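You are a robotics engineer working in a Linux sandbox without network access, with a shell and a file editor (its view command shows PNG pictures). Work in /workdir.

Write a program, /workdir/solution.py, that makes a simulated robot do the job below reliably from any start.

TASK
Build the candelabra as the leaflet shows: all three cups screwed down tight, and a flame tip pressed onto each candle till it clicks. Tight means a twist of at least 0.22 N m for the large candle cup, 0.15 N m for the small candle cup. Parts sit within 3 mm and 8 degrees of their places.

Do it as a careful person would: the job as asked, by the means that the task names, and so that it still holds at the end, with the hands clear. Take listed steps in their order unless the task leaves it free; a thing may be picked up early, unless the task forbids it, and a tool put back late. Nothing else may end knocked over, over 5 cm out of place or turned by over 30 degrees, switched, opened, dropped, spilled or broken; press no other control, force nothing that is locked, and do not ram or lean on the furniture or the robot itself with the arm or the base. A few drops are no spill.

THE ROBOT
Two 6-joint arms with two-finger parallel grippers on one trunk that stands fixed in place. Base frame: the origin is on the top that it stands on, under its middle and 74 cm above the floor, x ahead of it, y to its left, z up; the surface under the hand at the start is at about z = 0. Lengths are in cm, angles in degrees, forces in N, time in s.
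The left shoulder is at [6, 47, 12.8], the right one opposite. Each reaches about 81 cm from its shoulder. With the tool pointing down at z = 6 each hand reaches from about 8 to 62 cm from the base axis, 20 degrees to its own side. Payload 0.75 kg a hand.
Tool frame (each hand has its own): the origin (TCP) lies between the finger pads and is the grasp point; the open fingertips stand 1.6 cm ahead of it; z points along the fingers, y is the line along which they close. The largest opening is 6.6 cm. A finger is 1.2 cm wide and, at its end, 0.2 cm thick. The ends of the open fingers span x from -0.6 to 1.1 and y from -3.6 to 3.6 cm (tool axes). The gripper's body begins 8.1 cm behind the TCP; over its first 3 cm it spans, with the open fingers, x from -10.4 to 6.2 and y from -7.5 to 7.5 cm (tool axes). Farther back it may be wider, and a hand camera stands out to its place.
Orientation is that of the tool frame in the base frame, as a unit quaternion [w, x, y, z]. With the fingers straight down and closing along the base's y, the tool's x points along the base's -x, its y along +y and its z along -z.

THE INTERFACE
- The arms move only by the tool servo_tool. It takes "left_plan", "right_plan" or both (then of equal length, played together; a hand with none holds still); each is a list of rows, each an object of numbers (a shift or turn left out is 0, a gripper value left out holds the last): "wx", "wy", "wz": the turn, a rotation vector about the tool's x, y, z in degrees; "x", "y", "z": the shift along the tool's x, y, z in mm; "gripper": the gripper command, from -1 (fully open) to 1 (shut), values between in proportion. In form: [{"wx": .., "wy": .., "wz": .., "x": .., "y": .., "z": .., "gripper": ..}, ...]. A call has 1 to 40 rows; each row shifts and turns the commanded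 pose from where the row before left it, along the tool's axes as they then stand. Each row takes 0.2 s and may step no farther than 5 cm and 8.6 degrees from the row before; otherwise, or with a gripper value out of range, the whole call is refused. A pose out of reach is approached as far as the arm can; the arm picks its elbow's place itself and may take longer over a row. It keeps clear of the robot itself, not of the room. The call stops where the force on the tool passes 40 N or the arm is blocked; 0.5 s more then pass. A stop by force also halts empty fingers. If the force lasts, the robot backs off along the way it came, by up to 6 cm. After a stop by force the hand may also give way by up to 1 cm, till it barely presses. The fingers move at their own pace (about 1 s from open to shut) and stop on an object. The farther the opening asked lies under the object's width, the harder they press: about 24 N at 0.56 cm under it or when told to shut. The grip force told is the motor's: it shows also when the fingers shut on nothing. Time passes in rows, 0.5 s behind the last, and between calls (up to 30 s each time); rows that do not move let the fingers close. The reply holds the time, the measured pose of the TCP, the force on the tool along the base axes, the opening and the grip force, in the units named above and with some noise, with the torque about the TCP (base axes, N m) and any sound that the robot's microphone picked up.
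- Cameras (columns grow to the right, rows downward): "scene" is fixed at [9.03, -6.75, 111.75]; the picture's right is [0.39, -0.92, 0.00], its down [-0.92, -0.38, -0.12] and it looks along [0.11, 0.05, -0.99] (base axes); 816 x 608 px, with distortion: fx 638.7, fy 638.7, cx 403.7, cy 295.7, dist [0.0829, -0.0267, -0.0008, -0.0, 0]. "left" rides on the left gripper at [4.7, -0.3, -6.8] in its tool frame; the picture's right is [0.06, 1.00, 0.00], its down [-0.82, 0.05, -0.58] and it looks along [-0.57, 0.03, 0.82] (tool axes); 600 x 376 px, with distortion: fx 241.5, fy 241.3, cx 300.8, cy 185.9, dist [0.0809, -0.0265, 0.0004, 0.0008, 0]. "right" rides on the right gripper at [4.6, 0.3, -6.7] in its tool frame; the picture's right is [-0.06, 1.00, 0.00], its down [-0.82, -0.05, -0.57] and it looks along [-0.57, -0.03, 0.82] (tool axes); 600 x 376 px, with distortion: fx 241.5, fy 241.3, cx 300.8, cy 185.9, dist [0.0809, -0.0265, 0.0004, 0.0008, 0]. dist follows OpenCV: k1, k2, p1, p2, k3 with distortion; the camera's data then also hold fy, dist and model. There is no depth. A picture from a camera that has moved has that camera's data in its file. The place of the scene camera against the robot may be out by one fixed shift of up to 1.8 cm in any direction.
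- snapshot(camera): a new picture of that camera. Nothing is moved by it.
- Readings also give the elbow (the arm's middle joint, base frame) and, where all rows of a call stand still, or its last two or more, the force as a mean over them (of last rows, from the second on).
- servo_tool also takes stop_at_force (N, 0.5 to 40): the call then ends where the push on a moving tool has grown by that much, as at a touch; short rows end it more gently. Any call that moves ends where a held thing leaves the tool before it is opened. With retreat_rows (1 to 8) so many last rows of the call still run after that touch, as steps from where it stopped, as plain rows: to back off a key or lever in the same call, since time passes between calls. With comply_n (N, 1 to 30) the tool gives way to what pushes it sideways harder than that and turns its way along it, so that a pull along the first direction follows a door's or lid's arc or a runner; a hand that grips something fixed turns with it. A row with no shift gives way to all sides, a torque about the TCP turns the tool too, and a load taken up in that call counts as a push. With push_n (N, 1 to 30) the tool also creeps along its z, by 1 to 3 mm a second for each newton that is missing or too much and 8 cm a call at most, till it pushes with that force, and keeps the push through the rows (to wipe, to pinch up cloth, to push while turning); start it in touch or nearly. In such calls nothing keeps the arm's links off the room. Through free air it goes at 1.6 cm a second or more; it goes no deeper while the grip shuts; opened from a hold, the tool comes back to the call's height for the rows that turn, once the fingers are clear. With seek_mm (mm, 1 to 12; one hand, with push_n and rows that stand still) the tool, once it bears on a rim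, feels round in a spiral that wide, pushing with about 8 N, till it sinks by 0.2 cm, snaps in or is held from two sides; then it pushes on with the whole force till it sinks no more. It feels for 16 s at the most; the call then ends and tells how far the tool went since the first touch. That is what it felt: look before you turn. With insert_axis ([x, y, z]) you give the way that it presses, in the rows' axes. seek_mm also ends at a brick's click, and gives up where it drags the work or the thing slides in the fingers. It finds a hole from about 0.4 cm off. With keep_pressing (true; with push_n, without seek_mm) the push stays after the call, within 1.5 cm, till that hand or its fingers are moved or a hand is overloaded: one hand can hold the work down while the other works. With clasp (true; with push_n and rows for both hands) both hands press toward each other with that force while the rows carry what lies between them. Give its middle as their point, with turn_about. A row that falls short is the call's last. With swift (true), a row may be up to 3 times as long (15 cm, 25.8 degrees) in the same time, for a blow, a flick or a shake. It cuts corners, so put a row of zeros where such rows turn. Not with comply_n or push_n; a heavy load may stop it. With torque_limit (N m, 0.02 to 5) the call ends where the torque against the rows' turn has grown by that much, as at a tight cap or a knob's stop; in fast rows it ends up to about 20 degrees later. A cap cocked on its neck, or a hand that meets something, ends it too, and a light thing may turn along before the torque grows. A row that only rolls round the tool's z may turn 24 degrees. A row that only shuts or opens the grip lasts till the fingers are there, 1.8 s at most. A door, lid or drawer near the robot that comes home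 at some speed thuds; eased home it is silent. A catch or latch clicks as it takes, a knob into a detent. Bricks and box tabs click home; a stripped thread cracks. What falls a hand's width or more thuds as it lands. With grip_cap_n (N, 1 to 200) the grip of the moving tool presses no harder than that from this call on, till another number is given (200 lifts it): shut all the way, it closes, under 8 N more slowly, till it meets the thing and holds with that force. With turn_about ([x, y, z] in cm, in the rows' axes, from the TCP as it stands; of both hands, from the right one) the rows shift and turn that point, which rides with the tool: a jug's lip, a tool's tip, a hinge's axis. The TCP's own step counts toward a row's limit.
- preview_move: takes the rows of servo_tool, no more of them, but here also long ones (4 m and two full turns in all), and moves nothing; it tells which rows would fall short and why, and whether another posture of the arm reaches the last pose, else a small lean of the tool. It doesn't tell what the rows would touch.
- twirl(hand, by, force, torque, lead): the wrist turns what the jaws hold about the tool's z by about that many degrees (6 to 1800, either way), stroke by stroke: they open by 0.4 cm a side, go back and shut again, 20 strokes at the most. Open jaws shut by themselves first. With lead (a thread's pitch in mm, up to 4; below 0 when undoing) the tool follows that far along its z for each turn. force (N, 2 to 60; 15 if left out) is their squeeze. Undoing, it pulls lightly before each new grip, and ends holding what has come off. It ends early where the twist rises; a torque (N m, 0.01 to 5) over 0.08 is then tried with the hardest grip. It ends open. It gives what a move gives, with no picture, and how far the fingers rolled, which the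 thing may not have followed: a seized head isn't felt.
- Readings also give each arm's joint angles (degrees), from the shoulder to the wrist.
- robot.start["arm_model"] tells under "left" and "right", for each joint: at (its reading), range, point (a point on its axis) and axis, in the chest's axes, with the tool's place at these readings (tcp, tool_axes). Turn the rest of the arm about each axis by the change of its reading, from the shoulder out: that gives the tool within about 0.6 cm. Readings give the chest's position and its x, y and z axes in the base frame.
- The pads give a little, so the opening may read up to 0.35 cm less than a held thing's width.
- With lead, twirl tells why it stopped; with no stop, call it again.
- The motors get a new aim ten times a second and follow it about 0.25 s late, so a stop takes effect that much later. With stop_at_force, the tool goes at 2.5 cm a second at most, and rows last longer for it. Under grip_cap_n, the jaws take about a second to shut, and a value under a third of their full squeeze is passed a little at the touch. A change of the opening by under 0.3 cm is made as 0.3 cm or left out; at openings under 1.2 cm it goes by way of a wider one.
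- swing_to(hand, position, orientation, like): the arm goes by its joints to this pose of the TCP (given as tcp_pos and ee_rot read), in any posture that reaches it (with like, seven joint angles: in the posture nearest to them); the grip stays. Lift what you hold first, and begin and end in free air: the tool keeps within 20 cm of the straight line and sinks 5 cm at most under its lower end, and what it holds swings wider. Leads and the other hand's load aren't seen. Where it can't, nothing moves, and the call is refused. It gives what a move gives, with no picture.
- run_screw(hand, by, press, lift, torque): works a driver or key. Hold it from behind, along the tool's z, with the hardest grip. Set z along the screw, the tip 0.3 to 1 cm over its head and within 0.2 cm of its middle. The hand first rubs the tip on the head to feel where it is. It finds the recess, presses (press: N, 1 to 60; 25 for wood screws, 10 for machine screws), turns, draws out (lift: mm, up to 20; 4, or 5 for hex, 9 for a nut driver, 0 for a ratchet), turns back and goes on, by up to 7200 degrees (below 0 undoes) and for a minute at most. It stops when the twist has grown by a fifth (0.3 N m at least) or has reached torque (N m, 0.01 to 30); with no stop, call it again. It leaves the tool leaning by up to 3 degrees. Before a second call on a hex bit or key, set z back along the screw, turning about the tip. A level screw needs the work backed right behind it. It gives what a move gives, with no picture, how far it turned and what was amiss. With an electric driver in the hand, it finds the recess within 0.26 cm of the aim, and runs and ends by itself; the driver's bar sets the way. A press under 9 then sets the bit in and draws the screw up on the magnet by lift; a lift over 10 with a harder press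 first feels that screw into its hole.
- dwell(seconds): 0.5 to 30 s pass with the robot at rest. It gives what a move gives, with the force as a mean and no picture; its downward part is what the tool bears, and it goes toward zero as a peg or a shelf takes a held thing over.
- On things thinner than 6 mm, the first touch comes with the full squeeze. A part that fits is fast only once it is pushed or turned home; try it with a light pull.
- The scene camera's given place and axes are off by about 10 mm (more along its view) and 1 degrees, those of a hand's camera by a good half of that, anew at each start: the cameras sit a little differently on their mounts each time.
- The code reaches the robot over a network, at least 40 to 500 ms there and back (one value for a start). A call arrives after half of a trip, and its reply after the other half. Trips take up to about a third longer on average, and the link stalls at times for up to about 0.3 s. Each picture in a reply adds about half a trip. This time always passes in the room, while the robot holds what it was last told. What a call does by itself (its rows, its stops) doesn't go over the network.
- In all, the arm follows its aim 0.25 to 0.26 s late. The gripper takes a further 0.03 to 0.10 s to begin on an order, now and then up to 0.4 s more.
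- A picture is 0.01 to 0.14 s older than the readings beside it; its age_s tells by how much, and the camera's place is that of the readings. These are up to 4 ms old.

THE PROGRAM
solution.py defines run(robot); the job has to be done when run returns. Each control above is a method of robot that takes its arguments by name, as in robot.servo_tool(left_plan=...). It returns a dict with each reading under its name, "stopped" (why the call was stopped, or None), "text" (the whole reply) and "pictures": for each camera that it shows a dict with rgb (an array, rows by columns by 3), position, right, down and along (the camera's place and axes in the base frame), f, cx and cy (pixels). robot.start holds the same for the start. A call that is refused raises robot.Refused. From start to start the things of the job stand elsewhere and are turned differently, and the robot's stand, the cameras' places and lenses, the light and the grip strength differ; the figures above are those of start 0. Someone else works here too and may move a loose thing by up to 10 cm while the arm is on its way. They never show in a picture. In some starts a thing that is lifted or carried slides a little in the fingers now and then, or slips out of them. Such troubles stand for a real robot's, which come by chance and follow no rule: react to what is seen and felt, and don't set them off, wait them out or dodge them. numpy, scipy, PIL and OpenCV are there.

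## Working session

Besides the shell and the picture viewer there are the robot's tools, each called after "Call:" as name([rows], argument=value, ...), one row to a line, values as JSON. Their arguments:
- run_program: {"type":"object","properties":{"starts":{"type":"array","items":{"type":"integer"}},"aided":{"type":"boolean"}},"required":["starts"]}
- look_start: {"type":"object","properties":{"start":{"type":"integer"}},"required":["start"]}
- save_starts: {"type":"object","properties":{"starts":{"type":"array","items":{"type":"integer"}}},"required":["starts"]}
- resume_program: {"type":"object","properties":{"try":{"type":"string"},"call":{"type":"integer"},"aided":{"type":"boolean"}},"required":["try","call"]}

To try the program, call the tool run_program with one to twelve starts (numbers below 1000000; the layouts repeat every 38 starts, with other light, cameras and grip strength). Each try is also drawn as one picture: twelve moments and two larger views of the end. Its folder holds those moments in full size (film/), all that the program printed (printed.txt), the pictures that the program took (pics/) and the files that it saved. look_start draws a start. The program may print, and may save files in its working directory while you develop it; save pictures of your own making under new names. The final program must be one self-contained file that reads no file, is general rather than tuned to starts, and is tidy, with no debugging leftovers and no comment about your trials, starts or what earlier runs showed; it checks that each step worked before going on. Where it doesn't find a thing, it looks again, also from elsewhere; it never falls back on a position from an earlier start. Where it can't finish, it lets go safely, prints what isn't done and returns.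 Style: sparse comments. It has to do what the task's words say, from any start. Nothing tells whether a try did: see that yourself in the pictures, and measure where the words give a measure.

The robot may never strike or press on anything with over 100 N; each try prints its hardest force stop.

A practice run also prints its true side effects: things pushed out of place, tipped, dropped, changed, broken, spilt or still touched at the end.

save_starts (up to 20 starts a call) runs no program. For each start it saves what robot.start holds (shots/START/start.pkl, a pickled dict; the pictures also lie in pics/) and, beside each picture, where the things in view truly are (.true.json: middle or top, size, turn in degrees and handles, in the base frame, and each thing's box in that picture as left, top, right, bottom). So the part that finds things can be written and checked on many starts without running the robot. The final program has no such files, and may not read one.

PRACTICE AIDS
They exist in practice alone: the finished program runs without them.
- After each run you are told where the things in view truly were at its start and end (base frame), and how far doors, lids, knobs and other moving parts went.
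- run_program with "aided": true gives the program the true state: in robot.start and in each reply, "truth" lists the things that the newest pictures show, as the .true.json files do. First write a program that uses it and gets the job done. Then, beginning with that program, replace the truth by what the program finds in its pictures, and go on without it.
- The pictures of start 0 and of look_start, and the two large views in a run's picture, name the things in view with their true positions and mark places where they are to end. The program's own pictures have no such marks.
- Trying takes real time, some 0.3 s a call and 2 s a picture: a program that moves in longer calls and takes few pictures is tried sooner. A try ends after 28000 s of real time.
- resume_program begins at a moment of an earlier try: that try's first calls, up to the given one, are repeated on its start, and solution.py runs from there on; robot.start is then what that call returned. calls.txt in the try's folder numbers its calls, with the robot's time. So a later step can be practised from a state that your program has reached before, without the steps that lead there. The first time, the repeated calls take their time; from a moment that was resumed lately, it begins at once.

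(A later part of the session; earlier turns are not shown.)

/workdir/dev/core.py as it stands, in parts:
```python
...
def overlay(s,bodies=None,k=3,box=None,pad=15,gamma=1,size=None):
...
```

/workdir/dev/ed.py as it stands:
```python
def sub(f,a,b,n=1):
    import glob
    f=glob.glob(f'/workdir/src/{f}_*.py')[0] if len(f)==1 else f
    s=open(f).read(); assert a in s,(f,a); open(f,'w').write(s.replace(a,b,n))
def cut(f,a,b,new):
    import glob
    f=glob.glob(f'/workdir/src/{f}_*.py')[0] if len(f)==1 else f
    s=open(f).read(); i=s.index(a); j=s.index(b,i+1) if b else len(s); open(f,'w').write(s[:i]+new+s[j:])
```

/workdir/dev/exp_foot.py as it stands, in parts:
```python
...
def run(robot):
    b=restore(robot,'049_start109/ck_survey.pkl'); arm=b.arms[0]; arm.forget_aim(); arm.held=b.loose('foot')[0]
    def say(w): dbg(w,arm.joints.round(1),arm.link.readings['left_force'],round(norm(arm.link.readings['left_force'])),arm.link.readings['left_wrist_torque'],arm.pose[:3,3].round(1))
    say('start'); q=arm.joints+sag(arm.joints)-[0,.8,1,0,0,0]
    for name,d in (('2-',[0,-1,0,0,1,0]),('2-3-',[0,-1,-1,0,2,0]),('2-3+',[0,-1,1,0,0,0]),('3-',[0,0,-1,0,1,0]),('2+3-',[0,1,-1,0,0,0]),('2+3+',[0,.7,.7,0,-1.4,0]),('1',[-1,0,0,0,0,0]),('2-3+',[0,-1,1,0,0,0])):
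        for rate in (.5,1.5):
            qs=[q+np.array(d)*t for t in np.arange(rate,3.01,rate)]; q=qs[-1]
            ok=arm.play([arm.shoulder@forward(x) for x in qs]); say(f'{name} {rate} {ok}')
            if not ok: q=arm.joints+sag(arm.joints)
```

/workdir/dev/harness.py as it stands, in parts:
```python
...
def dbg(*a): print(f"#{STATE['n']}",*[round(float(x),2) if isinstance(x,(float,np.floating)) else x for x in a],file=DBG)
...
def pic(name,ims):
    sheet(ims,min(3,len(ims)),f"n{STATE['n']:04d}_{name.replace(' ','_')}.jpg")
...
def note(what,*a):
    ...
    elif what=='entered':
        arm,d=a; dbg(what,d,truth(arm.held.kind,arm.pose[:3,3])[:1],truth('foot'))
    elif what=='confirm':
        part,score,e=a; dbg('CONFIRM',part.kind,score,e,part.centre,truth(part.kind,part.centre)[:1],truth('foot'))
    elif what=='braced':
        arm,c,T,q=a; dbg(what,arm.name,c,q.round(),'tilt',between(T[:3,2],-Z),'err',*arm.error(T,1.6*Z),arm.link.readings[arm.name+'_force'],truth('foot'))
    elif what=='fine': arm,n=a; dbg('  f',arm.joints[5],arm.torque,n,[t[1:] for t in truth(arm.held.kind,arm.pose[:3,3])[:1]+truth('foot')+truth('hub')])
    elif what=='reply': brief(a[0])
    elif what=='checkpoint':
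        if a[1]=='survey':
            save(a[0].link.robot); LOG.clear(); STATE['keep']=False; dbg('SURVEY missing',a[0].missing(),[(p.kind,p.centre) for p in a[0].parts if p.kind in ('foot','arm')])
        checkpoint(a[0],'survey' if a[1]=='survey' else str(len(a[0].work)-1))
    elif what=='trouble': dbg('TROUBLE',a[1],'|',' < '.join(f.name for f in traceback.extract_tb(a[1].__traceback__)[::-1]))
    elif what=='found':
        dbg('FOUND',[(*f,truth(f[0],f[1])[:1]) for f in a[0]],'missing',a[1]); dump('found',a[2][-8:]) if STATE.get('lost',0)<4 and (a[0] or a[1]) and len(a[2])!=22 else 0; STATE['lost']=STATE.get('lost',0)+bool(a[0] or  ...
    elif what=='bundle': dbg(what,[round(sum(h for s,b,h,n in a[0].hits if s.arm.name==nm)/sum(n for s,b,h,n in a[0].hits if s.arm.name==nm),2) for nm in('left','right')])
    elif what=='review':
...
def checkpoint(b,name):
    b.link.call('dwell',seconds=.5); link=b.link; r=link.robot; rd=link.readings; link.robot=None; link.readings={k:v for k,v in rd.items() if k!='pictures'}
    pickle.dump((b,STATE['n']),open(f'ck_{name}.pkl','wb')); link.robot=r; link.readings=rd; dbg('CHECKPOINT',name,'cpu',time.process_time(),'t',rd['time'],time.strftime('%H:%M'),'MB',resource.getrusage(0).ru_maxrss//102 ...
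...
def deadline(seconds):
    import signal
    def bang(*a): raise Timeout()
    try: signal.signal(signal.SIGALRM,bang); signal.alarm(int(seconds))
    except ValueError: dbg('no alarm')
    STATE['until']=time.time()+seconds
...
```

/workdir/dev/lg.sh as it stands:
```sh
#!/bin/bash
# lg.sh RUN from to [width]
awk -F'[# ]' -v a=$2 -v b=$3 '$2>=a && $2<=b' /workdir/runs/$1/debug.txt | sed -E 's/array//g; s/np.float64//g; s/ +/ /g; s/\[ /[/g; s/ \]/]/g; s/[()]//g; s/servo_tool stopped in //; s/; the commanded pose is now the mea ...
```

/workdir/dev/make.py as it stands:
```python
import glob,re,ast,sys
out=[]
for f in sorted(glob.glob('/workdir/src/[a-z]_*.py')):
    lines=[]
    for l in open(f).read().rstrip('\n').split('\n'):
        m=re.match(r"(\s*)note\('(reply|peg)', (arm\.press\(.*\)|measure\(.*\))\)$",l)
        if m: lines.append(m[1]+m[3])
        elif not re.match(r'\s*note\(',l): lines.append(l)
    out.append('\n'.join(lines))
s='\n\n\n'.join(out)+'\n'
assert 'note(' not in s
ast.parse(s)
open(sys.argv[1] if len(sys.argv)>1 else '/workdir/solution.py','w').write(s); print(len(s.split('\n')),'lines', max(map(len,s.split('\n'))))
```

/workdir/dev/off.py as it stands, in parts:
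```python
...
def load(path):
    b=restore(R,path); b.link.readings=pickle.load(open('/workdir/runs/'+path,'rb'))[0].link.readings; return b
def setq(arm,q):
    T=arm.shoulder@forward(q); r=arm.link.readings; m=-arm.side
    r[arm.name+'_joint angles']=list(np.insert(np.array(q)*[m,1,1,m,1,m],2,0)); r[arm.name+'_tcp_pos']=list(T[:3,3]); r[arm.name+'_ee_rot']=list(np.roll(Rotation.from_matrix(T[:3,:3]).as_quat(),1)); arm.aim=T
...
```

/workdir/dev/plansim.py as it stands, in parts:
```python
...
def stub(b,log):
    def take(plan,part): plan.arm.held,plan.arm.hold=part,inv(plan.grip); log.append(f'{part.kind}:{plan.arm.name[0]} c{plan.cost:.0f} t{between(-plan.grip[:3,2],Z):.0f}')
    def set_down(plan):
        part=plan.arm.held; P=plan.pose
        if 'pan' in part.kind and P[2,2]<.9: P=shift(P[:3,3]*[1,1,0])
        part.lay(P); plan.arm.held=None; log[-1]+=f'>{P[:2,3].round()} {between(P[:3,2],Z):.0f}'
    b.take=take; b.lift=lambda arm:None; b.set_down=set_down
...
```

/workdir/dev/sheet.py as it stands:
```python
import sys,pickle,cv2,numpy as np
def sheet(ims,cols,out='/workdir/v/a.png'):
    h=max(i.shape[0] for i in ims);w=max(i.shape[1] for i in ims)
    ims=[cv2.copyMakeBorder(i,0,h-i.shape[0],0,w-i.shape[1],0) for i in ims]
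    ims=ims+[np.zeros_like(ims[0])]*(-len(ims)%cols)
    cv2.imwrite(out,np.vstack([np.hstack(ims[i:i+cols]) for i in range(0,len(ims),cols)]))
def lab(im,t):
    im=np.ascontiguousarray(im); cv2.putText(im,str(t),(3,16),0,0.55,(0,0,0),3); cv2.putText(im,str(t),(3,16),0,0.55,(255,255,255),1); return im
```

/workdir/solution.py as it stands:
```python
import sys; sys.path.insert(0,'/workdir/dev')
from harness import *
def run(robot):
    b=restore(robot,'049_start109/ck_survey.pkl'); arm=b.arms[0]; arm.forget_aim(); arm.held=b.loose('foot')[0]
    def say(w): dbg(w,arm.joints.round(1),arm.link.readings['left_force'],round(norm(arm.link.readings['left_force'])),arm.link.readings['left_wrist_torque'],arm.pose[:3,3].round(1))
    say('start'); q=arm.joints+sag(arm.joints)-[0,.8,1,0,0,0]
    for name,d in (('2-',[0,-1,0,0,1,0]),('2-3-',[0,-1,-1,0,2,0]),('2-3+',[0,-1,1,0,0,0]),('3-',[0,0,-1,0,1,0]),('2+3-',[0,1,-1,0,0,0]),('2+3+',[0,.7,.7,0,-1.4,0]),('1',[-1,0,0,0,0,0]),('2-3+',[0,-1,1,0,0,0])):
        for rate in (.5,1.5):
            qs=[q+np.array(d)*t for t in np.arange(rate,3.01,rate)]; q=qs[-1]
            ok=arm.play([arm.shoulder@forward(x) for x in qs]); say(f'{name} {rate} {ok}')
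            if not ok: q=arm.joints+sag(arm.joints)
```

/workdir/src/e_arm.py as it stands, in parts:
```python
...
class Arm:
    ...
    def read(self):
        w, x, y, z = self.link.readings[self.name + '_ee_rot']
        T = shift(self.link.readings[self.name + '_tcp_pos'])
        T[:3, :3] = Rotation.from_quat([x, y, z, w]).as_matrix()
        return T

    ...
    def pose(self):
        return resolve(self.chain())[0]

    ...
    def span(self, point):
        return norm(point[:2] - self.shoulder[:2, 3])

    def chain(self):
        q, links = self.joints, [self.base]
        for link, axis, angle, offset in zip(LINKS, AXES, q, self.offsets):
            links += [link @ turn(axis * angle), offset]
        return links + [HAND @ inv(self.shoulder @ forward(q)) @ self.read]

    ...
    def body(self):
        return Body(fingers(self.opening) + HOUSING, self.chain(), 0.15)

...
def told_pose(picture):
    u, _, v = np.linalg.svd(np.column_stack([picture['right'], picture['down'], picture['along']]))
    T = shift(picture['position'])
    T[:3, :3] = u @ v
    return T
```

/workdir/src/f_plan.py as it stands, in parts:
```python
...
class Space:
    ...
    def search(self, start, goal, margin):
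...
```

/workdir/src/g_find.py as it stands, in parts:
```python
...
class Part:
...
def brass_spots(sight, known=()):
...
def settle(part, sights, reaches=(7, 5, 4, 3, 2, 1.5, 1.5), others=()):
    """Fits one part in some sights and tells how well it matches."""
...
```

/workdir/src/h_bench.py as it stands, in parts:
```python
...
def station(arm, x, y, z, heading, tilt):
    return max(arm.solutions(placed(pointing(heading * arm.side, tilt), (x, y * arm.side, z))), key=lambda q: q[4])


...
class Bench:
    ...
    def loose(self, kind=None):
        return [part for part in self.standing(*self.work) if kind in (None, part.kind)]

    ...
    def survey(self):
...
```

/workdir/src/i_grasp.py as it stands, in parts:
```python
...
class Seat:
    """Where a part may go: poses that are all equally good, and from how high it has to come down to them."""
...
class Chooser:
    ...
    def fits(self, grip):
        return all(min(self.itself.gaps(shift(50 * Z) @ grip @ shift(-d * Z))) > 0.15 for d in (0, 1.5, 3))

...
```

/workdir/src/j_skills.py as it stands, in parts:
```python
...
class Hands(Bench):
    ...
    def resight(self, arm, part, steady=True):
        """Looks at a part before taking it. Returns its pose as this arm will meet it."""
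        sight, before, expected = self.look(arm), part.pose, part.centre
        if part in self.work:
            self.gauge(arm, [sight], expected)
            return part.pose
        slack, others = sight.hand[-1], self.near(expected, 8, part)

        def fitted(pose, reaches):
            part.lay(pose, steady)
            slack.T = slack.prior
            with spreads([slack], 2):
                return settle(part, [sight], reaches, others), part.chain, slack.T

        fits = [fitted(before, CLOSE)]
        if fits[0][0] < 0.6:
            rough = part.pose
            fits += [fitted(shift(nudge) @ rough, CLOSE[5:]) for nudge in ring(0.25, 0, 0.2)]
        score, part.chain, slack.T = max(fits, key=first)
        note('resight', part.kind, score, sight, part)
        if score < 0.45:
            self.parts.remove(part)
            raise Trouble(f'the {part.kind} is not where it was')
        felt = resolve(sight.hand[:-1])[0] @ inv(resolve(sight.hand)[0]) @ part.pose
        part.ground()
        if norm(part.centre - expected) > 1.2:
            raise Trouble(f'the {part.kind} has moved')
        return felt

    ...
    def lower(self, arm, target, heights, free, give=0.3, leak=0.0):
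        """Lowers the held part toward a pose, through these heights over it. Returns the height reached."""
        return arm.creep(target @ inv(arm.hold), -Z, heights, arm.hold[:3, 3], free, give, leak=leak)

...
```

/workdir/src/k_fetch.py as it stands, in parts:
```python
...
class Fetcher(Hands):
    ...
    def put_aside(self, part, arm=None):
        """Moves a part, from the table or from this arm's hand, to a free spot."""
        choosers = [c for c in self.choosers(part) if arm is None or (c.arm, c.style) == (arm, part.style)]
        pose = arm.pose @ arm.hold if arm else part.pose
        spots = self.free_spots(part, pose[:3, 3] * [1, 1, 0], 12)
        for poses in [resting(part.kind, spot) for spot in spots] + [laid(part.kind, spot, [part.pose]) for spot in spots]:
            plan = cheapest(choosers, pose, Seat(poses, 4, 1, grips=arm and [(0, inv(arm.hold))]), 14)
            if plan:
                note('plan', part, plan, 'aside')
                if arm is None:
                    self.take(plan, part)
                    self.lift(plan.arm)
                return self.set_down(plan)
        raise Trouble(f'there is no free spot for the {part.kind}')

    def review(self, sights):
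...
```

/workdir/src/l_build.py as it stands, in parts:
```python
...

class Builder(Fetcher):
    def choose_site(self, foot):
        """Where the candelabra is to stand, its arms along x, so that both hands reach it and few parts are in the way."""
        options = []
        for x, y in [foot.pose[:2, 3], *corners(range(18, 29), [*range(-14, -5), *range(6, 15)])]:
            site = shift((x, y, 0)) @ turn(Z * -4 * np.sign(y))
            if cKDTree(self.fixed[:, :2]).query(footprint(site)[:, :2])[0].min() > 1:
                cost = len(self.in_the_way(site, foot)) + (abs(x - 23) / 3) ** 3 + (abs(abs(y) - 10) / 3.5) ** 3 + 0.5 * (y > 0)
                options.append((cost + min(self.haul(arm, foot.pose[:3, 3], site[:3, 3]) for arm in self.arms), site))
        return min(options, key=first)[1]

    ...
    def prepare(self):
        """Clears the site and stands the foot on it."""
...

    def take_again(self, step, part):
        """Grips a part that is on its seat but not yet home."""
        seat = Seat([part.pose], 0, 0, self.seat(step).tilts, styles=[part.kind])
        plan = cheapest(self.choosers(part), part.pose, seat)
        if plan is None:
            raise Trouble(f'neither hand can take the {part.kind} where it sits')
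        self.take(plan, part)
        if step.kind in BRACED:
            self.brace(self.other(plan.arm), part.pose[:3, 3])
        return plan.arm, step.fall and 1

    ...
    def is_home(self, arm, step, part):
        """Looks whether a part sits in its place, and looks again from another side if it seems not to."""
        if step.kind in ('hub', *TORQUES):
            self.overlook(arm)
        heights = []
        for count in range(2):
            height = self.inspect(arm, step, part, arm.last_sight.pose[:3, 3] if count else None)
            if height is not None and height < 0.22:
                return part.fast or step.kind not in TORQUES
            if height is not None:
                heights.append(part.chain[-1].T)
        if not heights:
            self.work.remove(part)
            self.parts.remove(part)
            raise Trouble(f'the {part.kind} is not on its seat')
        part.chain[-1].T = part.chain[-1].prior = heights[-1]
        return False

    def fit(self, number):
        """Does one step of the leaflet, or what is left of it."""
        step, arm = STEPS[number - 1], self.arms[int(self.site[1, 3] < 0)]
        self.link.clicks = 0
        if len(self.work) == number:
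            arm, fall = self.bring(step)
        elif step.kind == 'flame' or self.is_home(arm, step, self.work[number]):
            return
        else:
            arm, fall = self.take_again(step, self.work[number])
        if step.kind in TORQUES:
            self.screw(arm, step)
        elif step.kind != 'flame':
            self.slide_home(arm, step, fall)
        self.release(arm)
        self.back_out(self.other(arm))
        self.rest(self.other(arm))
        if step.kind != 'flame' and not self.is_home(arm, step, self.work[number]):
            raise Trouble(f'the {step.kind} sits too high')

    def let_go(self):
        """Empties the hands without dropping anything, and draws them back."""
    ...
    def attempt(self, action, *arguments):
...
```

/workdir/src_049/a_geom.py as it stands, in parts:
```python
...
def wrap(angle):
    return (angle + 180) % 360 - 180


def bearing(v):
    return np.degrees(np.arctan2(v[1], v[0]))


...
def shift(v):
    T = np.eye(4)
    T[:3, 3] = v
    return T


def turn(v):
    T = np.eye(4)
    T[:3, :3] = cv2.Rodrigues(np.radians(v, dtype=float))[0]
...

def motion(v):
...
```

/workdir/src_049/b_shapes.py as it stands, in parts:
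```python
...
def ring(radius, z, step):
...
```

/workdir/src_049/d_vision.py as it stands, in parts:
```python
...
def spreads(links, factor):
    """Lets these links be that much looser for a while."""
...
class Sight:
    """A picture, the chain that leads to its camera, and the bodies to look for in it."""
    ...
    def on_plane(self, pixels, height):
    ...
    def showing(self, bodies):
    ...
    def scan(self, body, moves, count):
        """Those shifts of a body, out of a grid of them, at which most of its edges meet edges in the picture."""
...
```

```bash
cd /workdir; cat > /tmp/t.py <<'E'
import sys; sys.path.insert(0,'/workdir/dev')
from off import *
import core,json
from PIL import Image
core.note=lambda *a:None
ims=[]
for run,n in (('049_start107',835),('049_start107',844),('049_start107',852),('049_start113',931),('049_start113',940)):
    f=f'/workdir/runs/{run}/pics/{n}_right'
    b=load(run+'/ck_9.pkl'); arm=b.arms[1]; pic=json.load(open(f+'.json')); pic['rgb']=np.array(Image.open(f+'.png').convert('RGB'))
    T=told_pose(pic)
    s=Sight(pic,[T]); s.arm=arm; sp=max([x for x in brass_spots(s) if x.area>8 and x.area<25],key=lambda x:x.worth); c=s.on_plane(sp.middle,2.7)
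    best=(0,)
    for dz in np.arange(-1.5,1.6,.3):
      for v in [0*Z,*ring(.25,0,.3)]:
        s=Sight(pic,[shift(dz*Z)@T,Var(np.eye(4),.3,2)]); s.arm=arm; c=s.on_plane(sp.middle,2.7); p=Part('small pan',shift(c*[1,1,0]+v+2.03*Z)); best=max(best,(settle(p,[s],CLOSE[4:]),s.pose,p.pose,s,p),key=first)
    _,T,P,s,p=best; out=[]; d=np.random.default_rng(0); ims.append(overlay(s,[p.body()],k=1,box=(0,0,600,376)))
    for k in range(10):
        part=b.loose('small pan')[0]; part.lay(shift(d.normal(size=3)*[.3,.3,0])@P); T2=T@motion(d.normal(size=6)*[.15,.15,.15,.4,.4,.4])
        def look(a):
            s=Sight(pic,[T2,Var(np.eye(4),.08,.15)]); s.hand=s.chain; s.arm=arm; return s
        b.look=look; sc=[]
        core.note=lambda w,k,score,*a:sc.append(score)
        s=look(0); p2=Part('small pan',part.pose); p2.lay(part.pose)
        with spreads(s.hand[-1:],2): one=settle(p2,[s],CLOSE)
        try: b.resight(arm,part)
        except Trouble: b.parts.append(part)
        out.append((round(float(one),2),round(float(sc[0]),2)))
    print(run,n,round(best[0],2),out)
E
python3 /tmp/t.py
```

```text
049_start107 835 0.73 [(0.5, 0.73), (0.44, 0.49), (0.36, 0.73), (0.35, 0.43), (0.73, 0.73), (0.73, 0.73), (0.33, 0.54), (0.72, 0.72), (0.36, 0.73), (0.32, 0.4)]
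049_start107 844 0.75 [(0.48, 0.75), (0.75, 0.75), (0.48, 0.75), (0.36, 0.46), (0.75, 0.75), (0.75, 0.75), (0.36, 0.47), (0.75, 0.75), (0.34, 0.37), (0.37, 0.42)]
049_start107 852 0.64 [(0.46, 0.64), (0.33, 0.65), (0.44, 0.64), (0.33, 0.65), (0.47, 0.65), (0.64, 0.64), (0.32, 0.66), (0.64, 0.64), (0.33, 0.65), (0.3, 0.65)]
049_start113 931 0.73 [(0.5, 0.71), (0.72, 0.72), (0.5, 0.71), (0.36, 0.71), (0.7, 0.7), (0.73, 0.73), (0.35, 0.55), (0.72, 0.72), (0.44, 0.7), (0.47, 0.72)]
049_start113 940 0.75 [(0.44, 0.72), (0.75, 0.75), (0.47, 0.73), (0.41, 0.74), (0.73, 0.73), (0.76, 0.76), (0.74, 0.74), (0.76, 0.76), (0.33, 0.35), (0.72, 0.72)]
```

```bash
cd /workdir; python3 - <<'E'
import sys; sys.path.insert(0,'dev')
from ed import *
sub('j','''        if fits[0][0] < 0.6:
            rough = part.pose
            fits += [fitted(shift(nudge) @ rough, CLOSE[5:]) for nudge in ring(0.25, 0, 0.2)]
''','''        if 0.1 < fits[0][0] < 0.65:
            rough, body, slack.T = part.pose, part.body(), slack.prior
            slides = sight.showing([body]).scan(body, SLIDES[..., [0, 2, 1]], 4)
            fits += [fitted(shift(slide) @ rough, CLOSE[5:]) for slide in slides]
''')
E
python3 /tmp/t.py
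```

```text
049_start107 835 0.73 [(0.5, 0.72), (0.44, 0.72), (0.36, 0.73), (0.35, 0.73), (0.73, 0.73), (0.73, 0.73), (0.33, 0.73), (0.72, 0.72), (0.36, 0.73), (0.32, 0.73)]
049_start107 844 0.75 [(0.48, 0.74), (0.75, 0.75), (0.48, 0.75), (0.36, 0.74), (0.75, 0.75), (0.75, 0.75), (0.36, 0.76), (0.75, 0.75), (0.34, 0.75), (0.37, 0.75)]
049_start107 852 0.64 [(0.46, 0.64), (0.33, 0.65), (0.44, 0.65), (0.33, 0.65), (0.47, 0.65), (0.64, 0.65), (0.32, 0.66), (0.64, 0.65), (0.33, 0.65), (0.3, 0.65)]
049_start113 931 0.73 [(0.5, 0.71), (0.72, 0.72), (0.5, 0.7), (0.36, 0.71), (0.7, 0.7), (0.73, 0.73), (0.35, 0.72), (0.72, 0.72), (0.44, 0.72), (0.47, 0.72)]
049_start113 940 0.75 [(0.44, 0.73), (0.75, 0.75), (0.47, 0.73), (0.41, 0.74), (0.73, 0.73), (0.76, 0.76), (0.74, 0.74), (0.76, 0.76), (0.33, 0.74), (0.72, 0.72)]
```

```bash
cd /workdir; python3 - <<'E'
import sys; sys.path.insert(0,'dev')
from ed import *
sub('l','''        """Grips a part that is on its seat but not yet home."""
        seat = Seat([part.pose], 0, 0, self.seat(step).tilts, styles=[part.kind])
''','''        """Grips a part that is on its seat but not yet home; a hub is also turned the right way."""
        seat = Seat([part.pose @ turn(-Z * self.skew(part))], 0, 0, self.seat(step).tilts, styles=[part.kind])
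''')
sub('l','''        self.take(plan, part)
        if step.kind in BRACED:
''','''        self.take(plan, part)
        if step.kind == 'hub':
            self.lower(plan.arm, part.pose @ turn(-Z * self.skew(part)), [0.1] * 10, -1)
        if step.kind in BRACED:
''')
sub('l','''    def take_again(self''','''    def skew(self, part):
        """How far a hub is turned from the way in which both hands reach its sockets."""
        return (part.kind == 'hub') * wrap(2 * (bearing(part.pose[:, 0]) - heading_at(self.site[1, 3]))) / 2

    def take_again(self''')
sub('l','''turn(Z * -4 * np.sign(y))''','''turn(Z * heading_at(y))''')
sub('l','''class Builder(Fetcher):''','''def heading_at(y):
    return -4 * np.sign(y)


class Builder(Fetcher):''')
sub('l','''                return part.fast or step.kind not in TORQUES''','''                return part.fast if step.kind in TORQUES else abs(self.skew(part)) < 13''')
sub('l',"sits too high')","is not yet home')")
E
cat > dev/t2.py <<'E'
import sys; sys.path.insert(0,'/workdir/dev')
from plansim import *
for run in sys.argv[1:]:
    b=load(run+'/ck_survey.pkl'); log=[]; stub(b,log)
    for a in b.arms: setq(a,station(a,*REST))
    foot=b.loose('foot')[0]; p0=foot.pose[:3,3].copy(); plans=[]
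    core.note=lambda w,*a: plans.append(a[1]) if w=='plan' and a[0].kind=='foot' else None
    t=time.process_time()
    try: b.prepare()
    except Trouble as e: print(run,'FAIL',e)
    print(run,p0.round(1),'->',b.site[:3,3].round(1),[round(a.span(p0)) for a in b.arms],log,[(p.pick.round(),p.put.round()) for p in plans],round(time.process_time()-t))
E
python3 dev/t2.py 049_start109 049_start121 049_start123 049_start114 046_start97 044_start76 042_start43 2>&1 | sed -E 's/array//g; s/ +/ /g'
```

```text
049_start109 [39.7 -0. 0. ] -> [23. 9. 0.] [58, 58] ['hub:l c1 t25>[16. 26.] 0', 'foot:r c1 t45>[23. 9.] 0'] [(([ 52., 16., 88., 14., 31., -15.]), ([72., 17., 87., 7., 31., -5.]))] 3
049_start121 [42.7 3.5 0. ] -> [23. -8. 0.] [57, 62] ['candle:r c1 t25>[ 22. -22.] 0', 'arm:l c2 t80>[31. -1.] 90', 'foot:l c1 t45>[23. -8.] 0'] [(([-51., 14., 91., 8., 28., -11.]), ([-72., 16., 90., -6., 28., 7.]))] 3
049_start123 [37.5 -0.5 0. ] -> [23. -8. 0.] [57, 56] ['candle:r c1 t25>[ 12. -18.] 0', 'foot:l c1 t45>[23. -8.] 0'] [(([-56., 15., 90., -6., 30., 7.]), ([-72., 17., 88., -3., 30., 4.]))] 3
049_start114 [37.3 -4. 0. ] -> [20. 9. 0.] [60, 53] ['foot:r c1 t45>[20. 9.] 0'] [(([ 52., 9., 100., 11., 29., -13.]), ([77., 17., 88., -3., 32., 6.]))] 1
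046_start97 [32.3 -1.6 0. ] -> [22. 8. 0.] [55, 52] ['foot:r c1 t45>[22. 8.] 0'] [(([ 55., 8., 101., 27., 31., -37.]), ([74., 15., 90., 1., 29., -0.]))] 1
044_start76 [37.4 -3.9 0. ] -> [20. 9. 0.] [60, 53] ['foot:r c1 t45>[20. 9.] 0'] [(([ 52., 8., 100., 11., 29., -13.]), ([77., 16., 89., -3., 32., 6.]))] 1
042_start43 [43. -9.5 0. ] -> [20. 8. 0.] [68, 53] ['large cup:l c1 t0>[10. 20.] 0', 'arm:l c2 t65>[17. 25.] 90', 'foot:r c1 t45>[20. 8.] 0'] [(([ 45., 7., 102., 2., 27., -1.]), ([75., 14., 92., 1., 29., 0.]))] 3
```

```bash
cd /workdir; cat > dev/exp_a.py <<'E'
import sys,os; sys.path.insert(0,'/workdir/dev')
import harness,core
from harness import *
def run(robot):
    deadline(1500); n=int(os.getcwd().split('start')[-1].split('/')[0])
    try:
        b=Builder(robot); b.survey(); note('checkpoint',b,'survey'); b.attempt(b.prepare); checkpoint(b,'0')
        if n in (109,121):
            keep=b.site.copy(); b.fit(1); b.fit(2)
            v=b.work[0].chain[0]; v.T=v.prior=v.T@turn(Z*(24 if n==109 else -24))
            b.attempt(b.fit,3); checkpoint(b,'3')
        else:
            for part in b.loose('arm'):
                ch=b.choosers; b.choosers=lambda p:[c for c in ch(p) if c.style=='bend']
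                try: b.put_aside(part)
                except Trouble as t: dbg('TROUBLE',t); b.choosers=ch; b.let_go()
                b.choosers=ch
    except (Exception,Timeout): dbg(traceback.format_exc()); print('crashed')
E
cp dev/exp_a.py solution.py
```

```text
(no output)
```

Call:
run_program(starts=[109,121,123,76,43,111], aided=true)

```text
start 109: the program ran to its end; ended at 598 s after 406 calls; force stops 0; side effects: none; picture: runs/051_start109/film.png
truly, at the start (base frame, cm): candelabra foot middle [39.2, 0.5, 9.9], turned 174.0 degrees; vase column middle [9.0, 18.6, 2.4], turned 156.0 degrees; column bead middle [14.6, -16.9, 1.0], turned -79.0 degrees; arm hub middle [22.0, 16.0, 1.4], turned -20.0 degrees; upper column middle [16.8, -4.4, 2.8], turned 95.0 degrees; large drip pan middle [30.2, -21.1, 2.6], turned -96.0 degrees; candle arm middle [47.7, 28.8, 0.7], turned 122.0 degrees; small drip pan middle [29.2, -29.5, 2.6], turned -96.0 degrees; candle arm middle [34.7, 39.6, 1.5], turned 132.0 degrees; small drip pan middle [31.1, -12.6, 2.6], turned -96.0 degrees; battery candle middle [26.7, -2.8, 3.4], turned -111.0 degrees; battery candle middle [42.9, -13.0, 3.4], turned -127.0 degrees; battery candle middle [42.6, -44.1, 3.4], turned 10.0 degrees; large candle cup middle [24.5, 25.9, 1.7], turned 61.0 degrees; small candle cup middle [50.1, -30.0, 1.7], turned -134.0 degrees; small candle cup middle [33.7, -46.6, 1.7], turned 158.0 degrees
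truly, at the end (base frame, cm): candelabra foot middle [22.2, 8.5, 9.9], turned -112.0 degrees; vase column middle [22.2, 8.5, 5.4], turned -180.0 degrees; column bead middle [22.1, 8.5, 8.8], turned 173.0 degrees; arm hub middle [22.1, 8.6, 11.2], turned 176.0 degrees; upper column middle [16.8, -4.4, 2.8], turned 95.0 degrees; candle arm middle [47.7, 28.8, 0.7], turned 122.0 degrees; small drip pan middle [29.2, -29.5, 2.6], turned -96.0 degrees; candle arm middle [34.7, 39.6, 1.5], turned 132.0 degrees; small drip pan middle [31.1, -12.6, 2.6], turned -96.0 degrees; battery candle middle [26.7, -2.8, 3.4], turned -111.0 degrees; battery candle middle [42.9, -13.0, 3.4], turned -127.0 degrees; battery candle middle [42.6, -44.1, 3.4], turned 10.0 degrees; large candle cup middle [24.5, 25.9, 1.7], turned 61.0 degrees; small candle cup middle [50.1, -30.0, 1.7], turned -134.0 degrees; small candle cup middle [33.7, -46.6, 1.7], turned 158.0 degrees; flame tip middle [35.7, 29.1, 3.7], turned -81.0 degrees
Trouble: the hub is not yet home.

start 121: the program ran to its end; ended at 699 s after 414 calls; force stops 0; side effects: none; picture: runs/051_start121/film.png
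truly, at the start (base frame, cm): candelabra foot middle [43.0, 3.4, 9.9], turned -88.0 degrees; vase column middle [11.1, 18.4, 2.4], turned 141.0 degrees; column bead middle [37.3, -49.4, 1.0], turned 65.0 degrees; arm hub middle [22.7, 10.7, 1.4], turned -157.0 degrees; upper column middle [47.3, -34.9, 2.8], turned -10.0 degrees; large drip pan middle [33.5, -23.9, 2.6], turned -87.0 degrees; candle arm middle [17.2, 28.2, 0.7], turned 28.0 degrees; small drip pan middle [33.9, -32.4, 2.6], turned -87.0 degrees; candle arm middle [32.8, 0.0, 0.7], turned 130.0 degrees; small drip pan middle [33.2, -15.4, 2.6], turned -87.0 degrees; battery candle middle [48.6, -15.9, 3.4], turned 49.0 degrees; battery candle middle [19.6, -36.8, 3.4], turned 138.0 degrees; battery candle middle [24.5, -12.6, 3.4], turned 168.0 degrees; large candle cup middle [28.2, 25.5, 1.7], turned -48.0 degrees; small candle cup middle [9.3, -6.6, 1.7], turned 33.0 degrees; small candle cup middle [33.5, -40.2, 1.7], turned -17.0 degrees
truly, at the end (base frame, cm): candelabra foot middle [23.5, -8.8, 9.9], turned -120.0 degrees; vase column middle [23.4, -8.7, 5.4], turned 11.0 degrees; column bead middle [23.5, -8.8, 8.8], turned -155.0 degrees; arm hub middle [23.5, -8.7, 11.2], turned -3.0 degrees; upper column middle [47.3, -34.9, 2.8], turned -10.0 degrees; large drip pan middle [33.5, -23.9, 2.6], turned -87.0 degrees; candle arm middle [17.2, 28.2, 0.7], turned 28.0 degrees; small drip pan middle [33.9, -32.4, 2.6], turned -87.0 degrees; candle arm middle [30.1, 3.9, 0.7], turned 149.0 degrees; small drip pan middle [33.2, -15.4, 2.6], turned -87.0 degrees; battery candle middle [48.6, -15.9, 3.4], turned 49.0 degrees; battery candle middle [19.6, -36.8, 3.4], turned 138.0 degrees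; battery candle middle [22.1, -22.0, 3.4], turned -176.0 degrees; large candle cup middle [28.2, 25.5, 1.7], turned -48.0 degrees; small candle cup middle [9.3, -6.6, 1.7], turned 33.0 degrees; small candle cup middle [33.5, -40.2, 1.7], turned -17.0 degrees
Trouble: the hub is not yet home.

start 123: the program ran to its end; ended at 337 s after 197 calls; force stops 0; side effects: none; picture: runs/051_start123/film.png
truly, at the start (base frame, cm): candelabra foot middle [37.8, -0.6, 9.9], turned 82.0 degrees; vase column middle [50.4, 34.2, 2.4], turned -110.0 degrees; column bead middle [51.5, -37.1, 1.0], turned -170.0 degrees; arm hub middle [17.7, 27.7, 1.4], turned 16.0 degrees; upper column middle [18.1, -28.2, 2.8], turned 152.0 degrees; large drip pan middle [35.1, -26.0, 2.6], turned -90.0 degrees; candle arm middle [24.2, 4.0, 0.7], turned 29.0 degrees; small drip pan middle [35.1, -34.5, 2.6], turned -90.0 degrees; candle arm middle [28.3, 25.4, 0.7], turned 92.0 degrees; small drip pan middle [35.1, -17.5, 2.6], turned -90.0 degrees; battery candle middle [20.0, -35.3, 3.4], turned -69.0 degrees; battery candle middle [22.4, -15.0, 3.4], turned -14.0 degrees; battery candle middle [20.2, -21.7, 3.4], turned -142.0 degrees; large candle cup middle [27.6, 33.9, 1.7], turned 125.0 degrees; small candle cup middle [26.1, -40.3, 1.7], turned 144.0 degrees; small candle cup middle [49.6, -27.9, 1.7], turned 113.0 degrees
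truly, at the end (base frame, cm): candelabra foot middle [24.0, -8.7, 9.9], turned 67.0 degrees; vase column middle [50.4, 34.2, 2.4], turned -110.0 degrees; column bead middle [51.5, -37.1, 1.0], turned -170.0 degrees; arm hub middle [17.7, 27.7, 1.4], turned 16.0 degrees; upper column middle [18.1, -28.2, 2.8], turned 152.0 degrees; large drip pan middle [35.1, -26.0, 2.6], turned -90.0 degrees; candle arm middle [18.1, 7.9, 0.7], turned -30.0 degrees; small drip pan middle [35.1, -34.5, 2.6], turned -90.0 degrees; candle arm middle [24.4, 17.5, 0.7], turned 150.0 degrees; small drip pan middle [35.1, -17.5, 2.6], turned -90.0 degrees; battery candle middle [20.0, -35.3, 3.4], turned -69.0 degrees; battery candle middle [12.5, -18.5, 3.4], turned -14.0 degrees; battery candle middle [20.2, -21.7, 3.4], turned -142.0 degrees; large candle cup middle [27.6, 33.9, 1.7], turned 125.0 degrees; small candle cup middle [26.1, -40.3, 1.7], turned 144.0 degrees; small candle cup middle [49.6, -27.9, 1.7], turned 113.0 degrees

start 76: the program ran to its end; ended at 278 s after 165 calls; force stops 0; side effects: none; picture: runs/051_start76/film.png
truly, at the start (base frame, cm): candelabra foot middle [37.0, -4.0, 9.9], turned -66.0 degrees; vase column middle [18.1, -0.8, 2.4], turned -39.0 degrees; column bead middle [27.0, -16.4, 1.0], turned 101.0 degrees; arm hub middle [56.7, 20.8, 1.4], turned -80.0 degrees; upper column middle [24.4, -38.9, 2.8], turned -108.0 degrees; large drip pan middle [34.4, -29.2, 2.6], turned -91.0 degrees; candle arm middle [48.7, 13.9, 0.7], turned -94.0 degrees; small drip pan middle [34.2, -37.7, 2.6], turned -91.0 degrees; candle arm middle [19.9, 35.9, 0.7], turned 65.0 degrees; small drip pan middle [34.5, -20.7,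 2.6], turned -91.0 degrees; battery candle middle [49.2, -39.3, 3.4], turned 47.0 degrees; battery candle middle [40.4, -51.0, 3.4], turned -83.0 degrees; battery candle middle [27.3, -22.8, 3.4], turned 81.0 degrees; large candle cup middle [34.4, 39.2, 1.7], turned -61.0 degrees; small candle cup middle [23.2, -8.4, 1.7], turned 72.0 degrees; small candle cup middle [47.3, -49.4, 1.7], turned -144.0 degrees
truly, at the end (base frame, cm): candelabra foot middle [20.0, 9.0, 9.9], turned -52.0 degrees; vase column middle [18.1, -0.8, 2.4], turned -39.0 degrees; column bead middle [27.0, -16.4, 1.0], turned 101.0 degrees; arm hub middle [56.7, 20.8, 1.4], turned -80.0 degrees; upper column middle [24.4, -38.9, 2.8], turned -108.0 degrees; large drip pan middle [34.4, -29.2, 2.6], turned -91.0 degrees; candle arm middle [35.5, -4.3, 0.7], turned 92.0 degrees; small drip pan middle [34.2, -37.7, 2.6], turned -91.0 degrees; candle arm middle [17.7, 27.8, 0.7], turned 119.0 degrees; small drip pan middle [34.5, -20.7, 2.6], turned -91.0 degrees; battery candle middle [49.2, -39.3, 3.4], turned 47.0 degrees; battery candle middle [40.4, -51.0, 3.4], turned -83.0 degrees; battery candle middle [27.3, -22.8, 3.4], turned 81.0 degrees; large candle cup middle [34.4, 39.2, 1.7], turned -61.0 degrees; small candle cup middle [23.2, -8.4, 1.7], turned 72.0 degrees; small candle cup middle [47.3, -49.4, 1.7], turned -144.0 degrees

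start 43: the program ran to its end; ended at 370 s after 238 calls; force stops 0; side effects: none; picture: runs/051_start43/film.png
truly, at the start (base frame, cm): candelabra foot middle [42.9, -9.4, 9.9], turned 63.0 degrees; vase column middle [26.6, 30.5, 2.4], turned -127.0 degrees; column bead middle [33.2, -23.4, 1.0], turned 71.0 degrees; arm hub middle [13.1, -17.0, 1.4], turned -178.0 degrees; upper column middle [13.2, -34.7, 2.8], turned 34.0 degrees; large drip pan middle [32.2, -40.8, 2.6], turned -85.0 degrees; candle arm middle [22.4, 7.4, 0.7], turned 14.0 degrees; small drip pan middle [32.9, -49.3, 2.6], turned -85.0 degrees; candle arm middle [42.6, 32.8, 0.7], turned 174.0 degrees; small drip pan middle [31.5, -32.3, 2.6], turned -85.0 degrees; battery candle middle [45.7, -46.6, 3.4], turned 109.0 degrees; battery candle middle [24.5, -36.4, 3.4], turned -21.0 degrees; battery candle middle [30.6, -11.5, 3.4], turned 36.0 degrees; large candle cup middle [11.8, 9.1, 1.7], turned 137.0 degrees; small candle cup middle [17.0, -9.2, 1.7], turned 67.0 degrees; small candle cup middle [46.2, -39.3, 1.7], turned -2.0 degrees
truly, at the end (base frame, cm): candelabra foot middle [20.5, 9.4, 9.9], turned 94.0 degrees; vase column middle [26.6, 30.5, 2.4], turned -127.0 degrees; column bead middle [33.2, -23.4, 1.0], turned 71.0 degrees; arm hub middle [13.1, -17.0, 1.4], turned -178.0 degrees; upper column middle [13.2, -34.7, 2.8], turned 34.0 degrees; large drip pan middle [32.2, -40.8, 2.6], turned -85.0 degrees; candle arm middle [15.9, 30.0, 0.7], turned -120.0 degrees; small drip pan middle [32.9, -49.3, 2.6], turned -85.0 degrees; candle arm middle [43.5, 34.0, 0.7], turned 179.0 degrees; small drip pan middle [31.5, -32.3, 2.6], turned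 -85.0 degrees; battery candle middle [45.7, -46.6, 3.4], turned 109.0 degrees; battery candle middle [24.5, -36.4, 3.4], turned -21.0 degrees; battery candle middle [30.6, -11.5, 3.4], turned 36.0 degrees; large candle cup middle [9.7, 20.0, 1.7], turned 152.0 degrees; small candle cup middle [17.0, -9.2, 1.7], turned 67.0 degrees; small candle cup middle [46.2, -39.3, 1.7], turned -2.0 degrees

start 111: the program ran to its end; ended at 235 s after 156 calls; force stops 0; side effects: none; picture: runs/051_start111/film.png
truly, at the start (base frame, cm): candelabra foot middle [17.6, -5.3, 9.9], turned 24.0 degrees; vase column middle [20.3, 7.0, 2.4], turned -60.0 degrees; column bead middle [-0.7, -20.6, 1.0], turned -73.0 degrees; arm hub middle [4.5, 23.7, 1.4], turned -3.0 degrees; upper column middle [23.0, -40.6, 2.8], turned -101.0 degrees; large drip pan middle [32.8, -28.9, 2.6], turned -95.0 degrees; candle arm middle [17.2, 20.5, 0.7], turned -89.0 degrees; small drip pan middle [32.0, -37.3, 2.6], turned -95.0 degrees; candle arm middle [38.4, -3.9, 0.7], turned 5.0 degrees; small drip pan middle [33.6, -20.4, 2.6], turned -95.0 degrees; battery candle middle [15.7, -36.9, 3.4], turned 9.0 degrees; battery candle middle [33.9, -12.2, 3.4], turned 169.0 degrees; battery candle middle [24.0, -18.9, 3.4], turned -56.0 degrees; large candle cup middle [54.4, 18.8, 1.7], turned -173.0 degrees; small candle cup middle [17.3, -26.5, 1.7], turned 122.0 degrees; small candle cup middle [18.7, -18.5, 1.7], turned -12.0 degrees
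truly, at the end (base frame, cm): candelabra foot middle [21.5, -8.5, 9.9], turned 26.0 degrees; vase column middle [20.3, 7.0, 2.4], turned -60.0 degrees; column bead middle [-0.7, -20.6, 1.0], turned -73.0 degrees; arm hub middle [4.5, 23.7, 1.4], turned -3.0 degrees; upper column middle [23.0, -40.6, 2.8], turned -101.0 degrees; large drip pan middle [32.8, -28.9, 2.6], turned -95.0 degrees; candle arm middle [17.8, 23.8, 0.7], turned 150.0 degrees; small drip pan middle [32.0, -37.3, 2.6], turned -95.0 degrees; candle arm middle [37.8, -2.2, 0.7], turned -119.0 degrees; small drip pan middle [33.6, -20.4, 2.6], turned -95.0 degrees; battery candle middle [15.7, -36.9, 3.4], turned 9.0 degrees; battery candle middle [33.9, -12.2, 3.4], turned 169.0 degrees; battery candle middle [24.0, -18.9, 3.4], turned -56.0 degrees; large candle cup middle [54.4, 18.8, 1.7], turned -173.0 degrees; small candle cup middle [17.3, -26.5, 1.7], turned 122.0 degrees; small candle cup middle [18.7, -18.5, 1.7], turned -12.0 degrees
```

```bash
cd /workdir; for s in 109 121 43 76; do echo == $s; dev/lg.sh 051_start$s 50 240 200 | grep -E "TRAVEL|hold (foot|arm)|resight (foot|arm)|TROUBLE" | cut -c1-150 | head -14; done
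```

```text
== 109
#90 resight foot 0.86 [39.59 0.15 9.85] tilt 0.03 [[39.2, 0.5, 9.9], 174.0, 0]
#94 resight foot 0.85 [39.58 0.16 9.85] tilt 0.02 [[39.2, 0.5, 9.9], 174.0, 0]
#108 hold foot [0.61 0.74 0.75 0.75 0.84 0.83 0.82] open 0.74 [-0.11 -0. 0.04 -0.06 2.43 -0.06]
#114 hold foot [0.44 0.52 0.49 0.62 0.7 0.76 0.73] open 0.74 [-0.38 -0.01 0.53 -0.02 3.49 -0.02]
#125 resight foot 0.84 [22.62 8.34 9.85] tilt 0.04 [[22.1, 8.6, 9.9], -111.0, 0]
== 121
#91 resight arm 0.77 [32.35 0.18 0.67] tilt 89.94 [[32.8, 0.0, 0.7], 130.0, 90]
#95 resight arm 0.7 [32.33 0.17 0.67] tilt 90.21 [[32.8, 0.0, 0.7], 130.0, 90]
#109 hold arm [0.8 0.8 0.21 0.22 0.12 0.75 0.72] open 1.65 [0.06 0.01 -0.11 -0.01 -0.44 -0.22]
#111 hold arm [0.78 0.77 0.7 0.22 0.22 0.72 0.7] open 1.65 [-0. 0. 0. -0.03 -0.02 -0.12]
#122 resight arm 0.74 [29.72 4.07 0.62] tilt 90.83 [[30.1, 3.9, 0.7], 149.0, 90]
#125 resight foot 0.87 [43.06 3.47 9.85] tilt 0.03 [[43.0, 3.4, 9.9], -88.0, 0]
#129 resight foot 0.83 [42.87 3.63 9.86] tilt 0.03 [[43.0, 3.4, 9.9], -88.0, 0]
#143 hold foot [0.8 0.79 0.78 0.78 0.8 0.76 0.74] open 0.76 [0.02 0. 0.02 0.18 0.19 -0.18]
#147 hold foot [0.81 0.75 0.75 0.73 0.79 0.72 0.76] open 0.76 [0.04 0. -0.02 -0.03 0.5 0.03]
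#158 resight foot 0.73 [23.45 -8.52 9.85] tilt 0.01 [[23.7, -8.7, 9.9], -121.0, 0]
== 43
#89 resight arm 0.59 [22.68 7.4 0.65] tilt 89.92 [[22.4, 7.4, 0.7], 14.0, 90]
#93 resight arm 0.6 [22.68 7.36 0.67] tilt 89.82 [[22.4, 7.4, 0.7], 14.0, 90]
#107 hold arm [0.85 0.84 0.43 0.46 0.34 0.81 0.8] open 1.65 [-0.14 0.01 -0.02 0.23 0.02 -0.67]
#109 hold arm [0.78 0.78 0.34 0.28 0.35 0.74 0.71] open 1.65 [0.01 0.01 -0.02 -0. -0.3 0.03]
#123 resight arm 0.65 [19.98 22.06 0.51] tilt 88.4 [[19.8, 22.1, 0.7], 0.0, 90]
#126 resight foot 0.89 [43.14 -9.62 9.85] tilt 0.02 [[42.9, -9.4, 9.9], 63.0, 0]
#130 resight foot 0.88 [43. -9.62 9.85] tilt 0.05 [[42.9, -9.4, 9.9], 63.0, 0]
#144 hold foot [0.85 0.82 0.83 0.84 0.8 0.81 0.85] open 0.74 [-0.12 -0.01 0.24 0.04 1.07 -0.04]
#148 hold foot [0.88 0.84 0.86 0.84 0.85 0.85 0.8] open 0.74 [0.04 -0. -0.04 -0.07 -0.36 0.07]
#161 resight foot 0.83 [20.66 9.23 9.85] tilt 0.0 [[20.5, 9.4, 9.9], 94.0, 0]
#166 resight arm 0.77 [20.16 22.08 0.67] tilt 90.08 [[19.8, 22.1, 0.7], 0.0, 90]
#170 resight arm 0.77 [20.16 22.11 0.68] tilt 90.41 [[19.8, 22.1, 0.7], 0.0, 90]
#184 hold arm [0.81 0.75 0.48 0.49 0.25 0.74 0.7] open 0.72 [-0.07 0.05 -0.06 0.09 -1.19 0.53]
#186 hold arm [0.84 0.85 0.8 0.39 0.32 0.81 0.78] open 0.72 [-0. -0.01 -0.05 -0.18 0.48 0.05]
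== 76
#52 resight foot 0.89 [37.18 -4.07 9.84] tilt 0.02 [[37.0, -4.0, 9.9], -66.0, 0]
#56 resight foot 0.85 [37.35 -3.9 9.85] tilt 0.01 [[37.0, -4.0, 9.9], -66.0, 0]
#70 hold foot [0.82 0.75 0.82 0.84 0.81 0.78 0.74] open 0.74 [0.36 -0.01 0.21 -0.26 -0.05 0.26]
#74 hold foot [0.89 0.86 0.82 0.8 0.87 0.79 0.82] open 0.74 [0.1 0. -0.09 0.04 0.11 -0.04]
#88 resight foot 0.87 [20.18 9.1 9.85] tilt 0.03 [[20.0, 9.0, 9.9], -52.0, 0]
#92 resight arm 0.79 [19.98 36.05 0.66] tilt 89.41 [[19.9, 35.9, 0.7], 65.0, 90]
#96 resight arm 0.78 [19.99 36.04 0.67] tilt 89.4 [[19.9, 35.9, 0.7], 65.0, 90]
#110 hold arm [0.29 0.63 0.8 0.2 0.18 0.77 0.74] open 0.73 [-0.12 -0.05 -0.12 0.06 0.76 0.6]
#113 hold arm [0.78 0.79 0.33 0.31 0.22 0.75 0.73] open 0.73 [0. -0. 0. 0.01 -0.01 0.02]
#127 resight arm 0.8 [18.01 27.94 0.53] tilt 89.89 [[17.7, 27.8, 0.7], 119.0, 90]
#130 resight arm 0.73 [48.85 14.07 0.66] tilt 90.32 [[48.7, 13.9, 0.7], -94.0, 90]
#134 resight arm 0.7 [48.86 14.05 0.68] tilt 90.01 [[48.7, 13.9, 0.7], -94.0, 90]
#148 hold arm [0.27 0.26 0.21 0.24 0.18 0.66 0.64] open 0.73 [-0.14 0.03 -0.14 -0.16 -0.88 0.96]
#151 hold arm [0.75 0.75 0.36 0.2 0.22 0.73 0.69] open 0.73 [0. 0. -0.02 0.03 -0.23 0.02]
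```

```bash
cd /workdir; rm -rf src_052; cp -r src src_052; python3 dev/make.py; python3 - <<'E'
import ast,re,collections
s=open('/workdir/solution.py').read(); t=ast.parse(s)
names=collections.Counter(re.findall(r'[A-Za-z_]\w*',s))
print([n for n,c in names.items() if c==1 and re.search(rf'(def |class |^){n}\b(\(| =|:)',s,re.M)])
for f in ast.walk(t):
    if isinstance(f,ast.FunctionDef):
        st={n.id for n in ast.walk(f) if isinstance(n,ast.Name) and isinstance(n.ctx,ast.Store)}|{a.arg for a in f.args.args}
        ld={n.id for n in ast.walk(f) if isinstance(n,ast.Name) and isinstance(n.ctx,ast.Load)}
        u=st-ld-{'_','self'}
        if u: print(f.name,u)
E
```

```text
2383 lines 132
['run']
```

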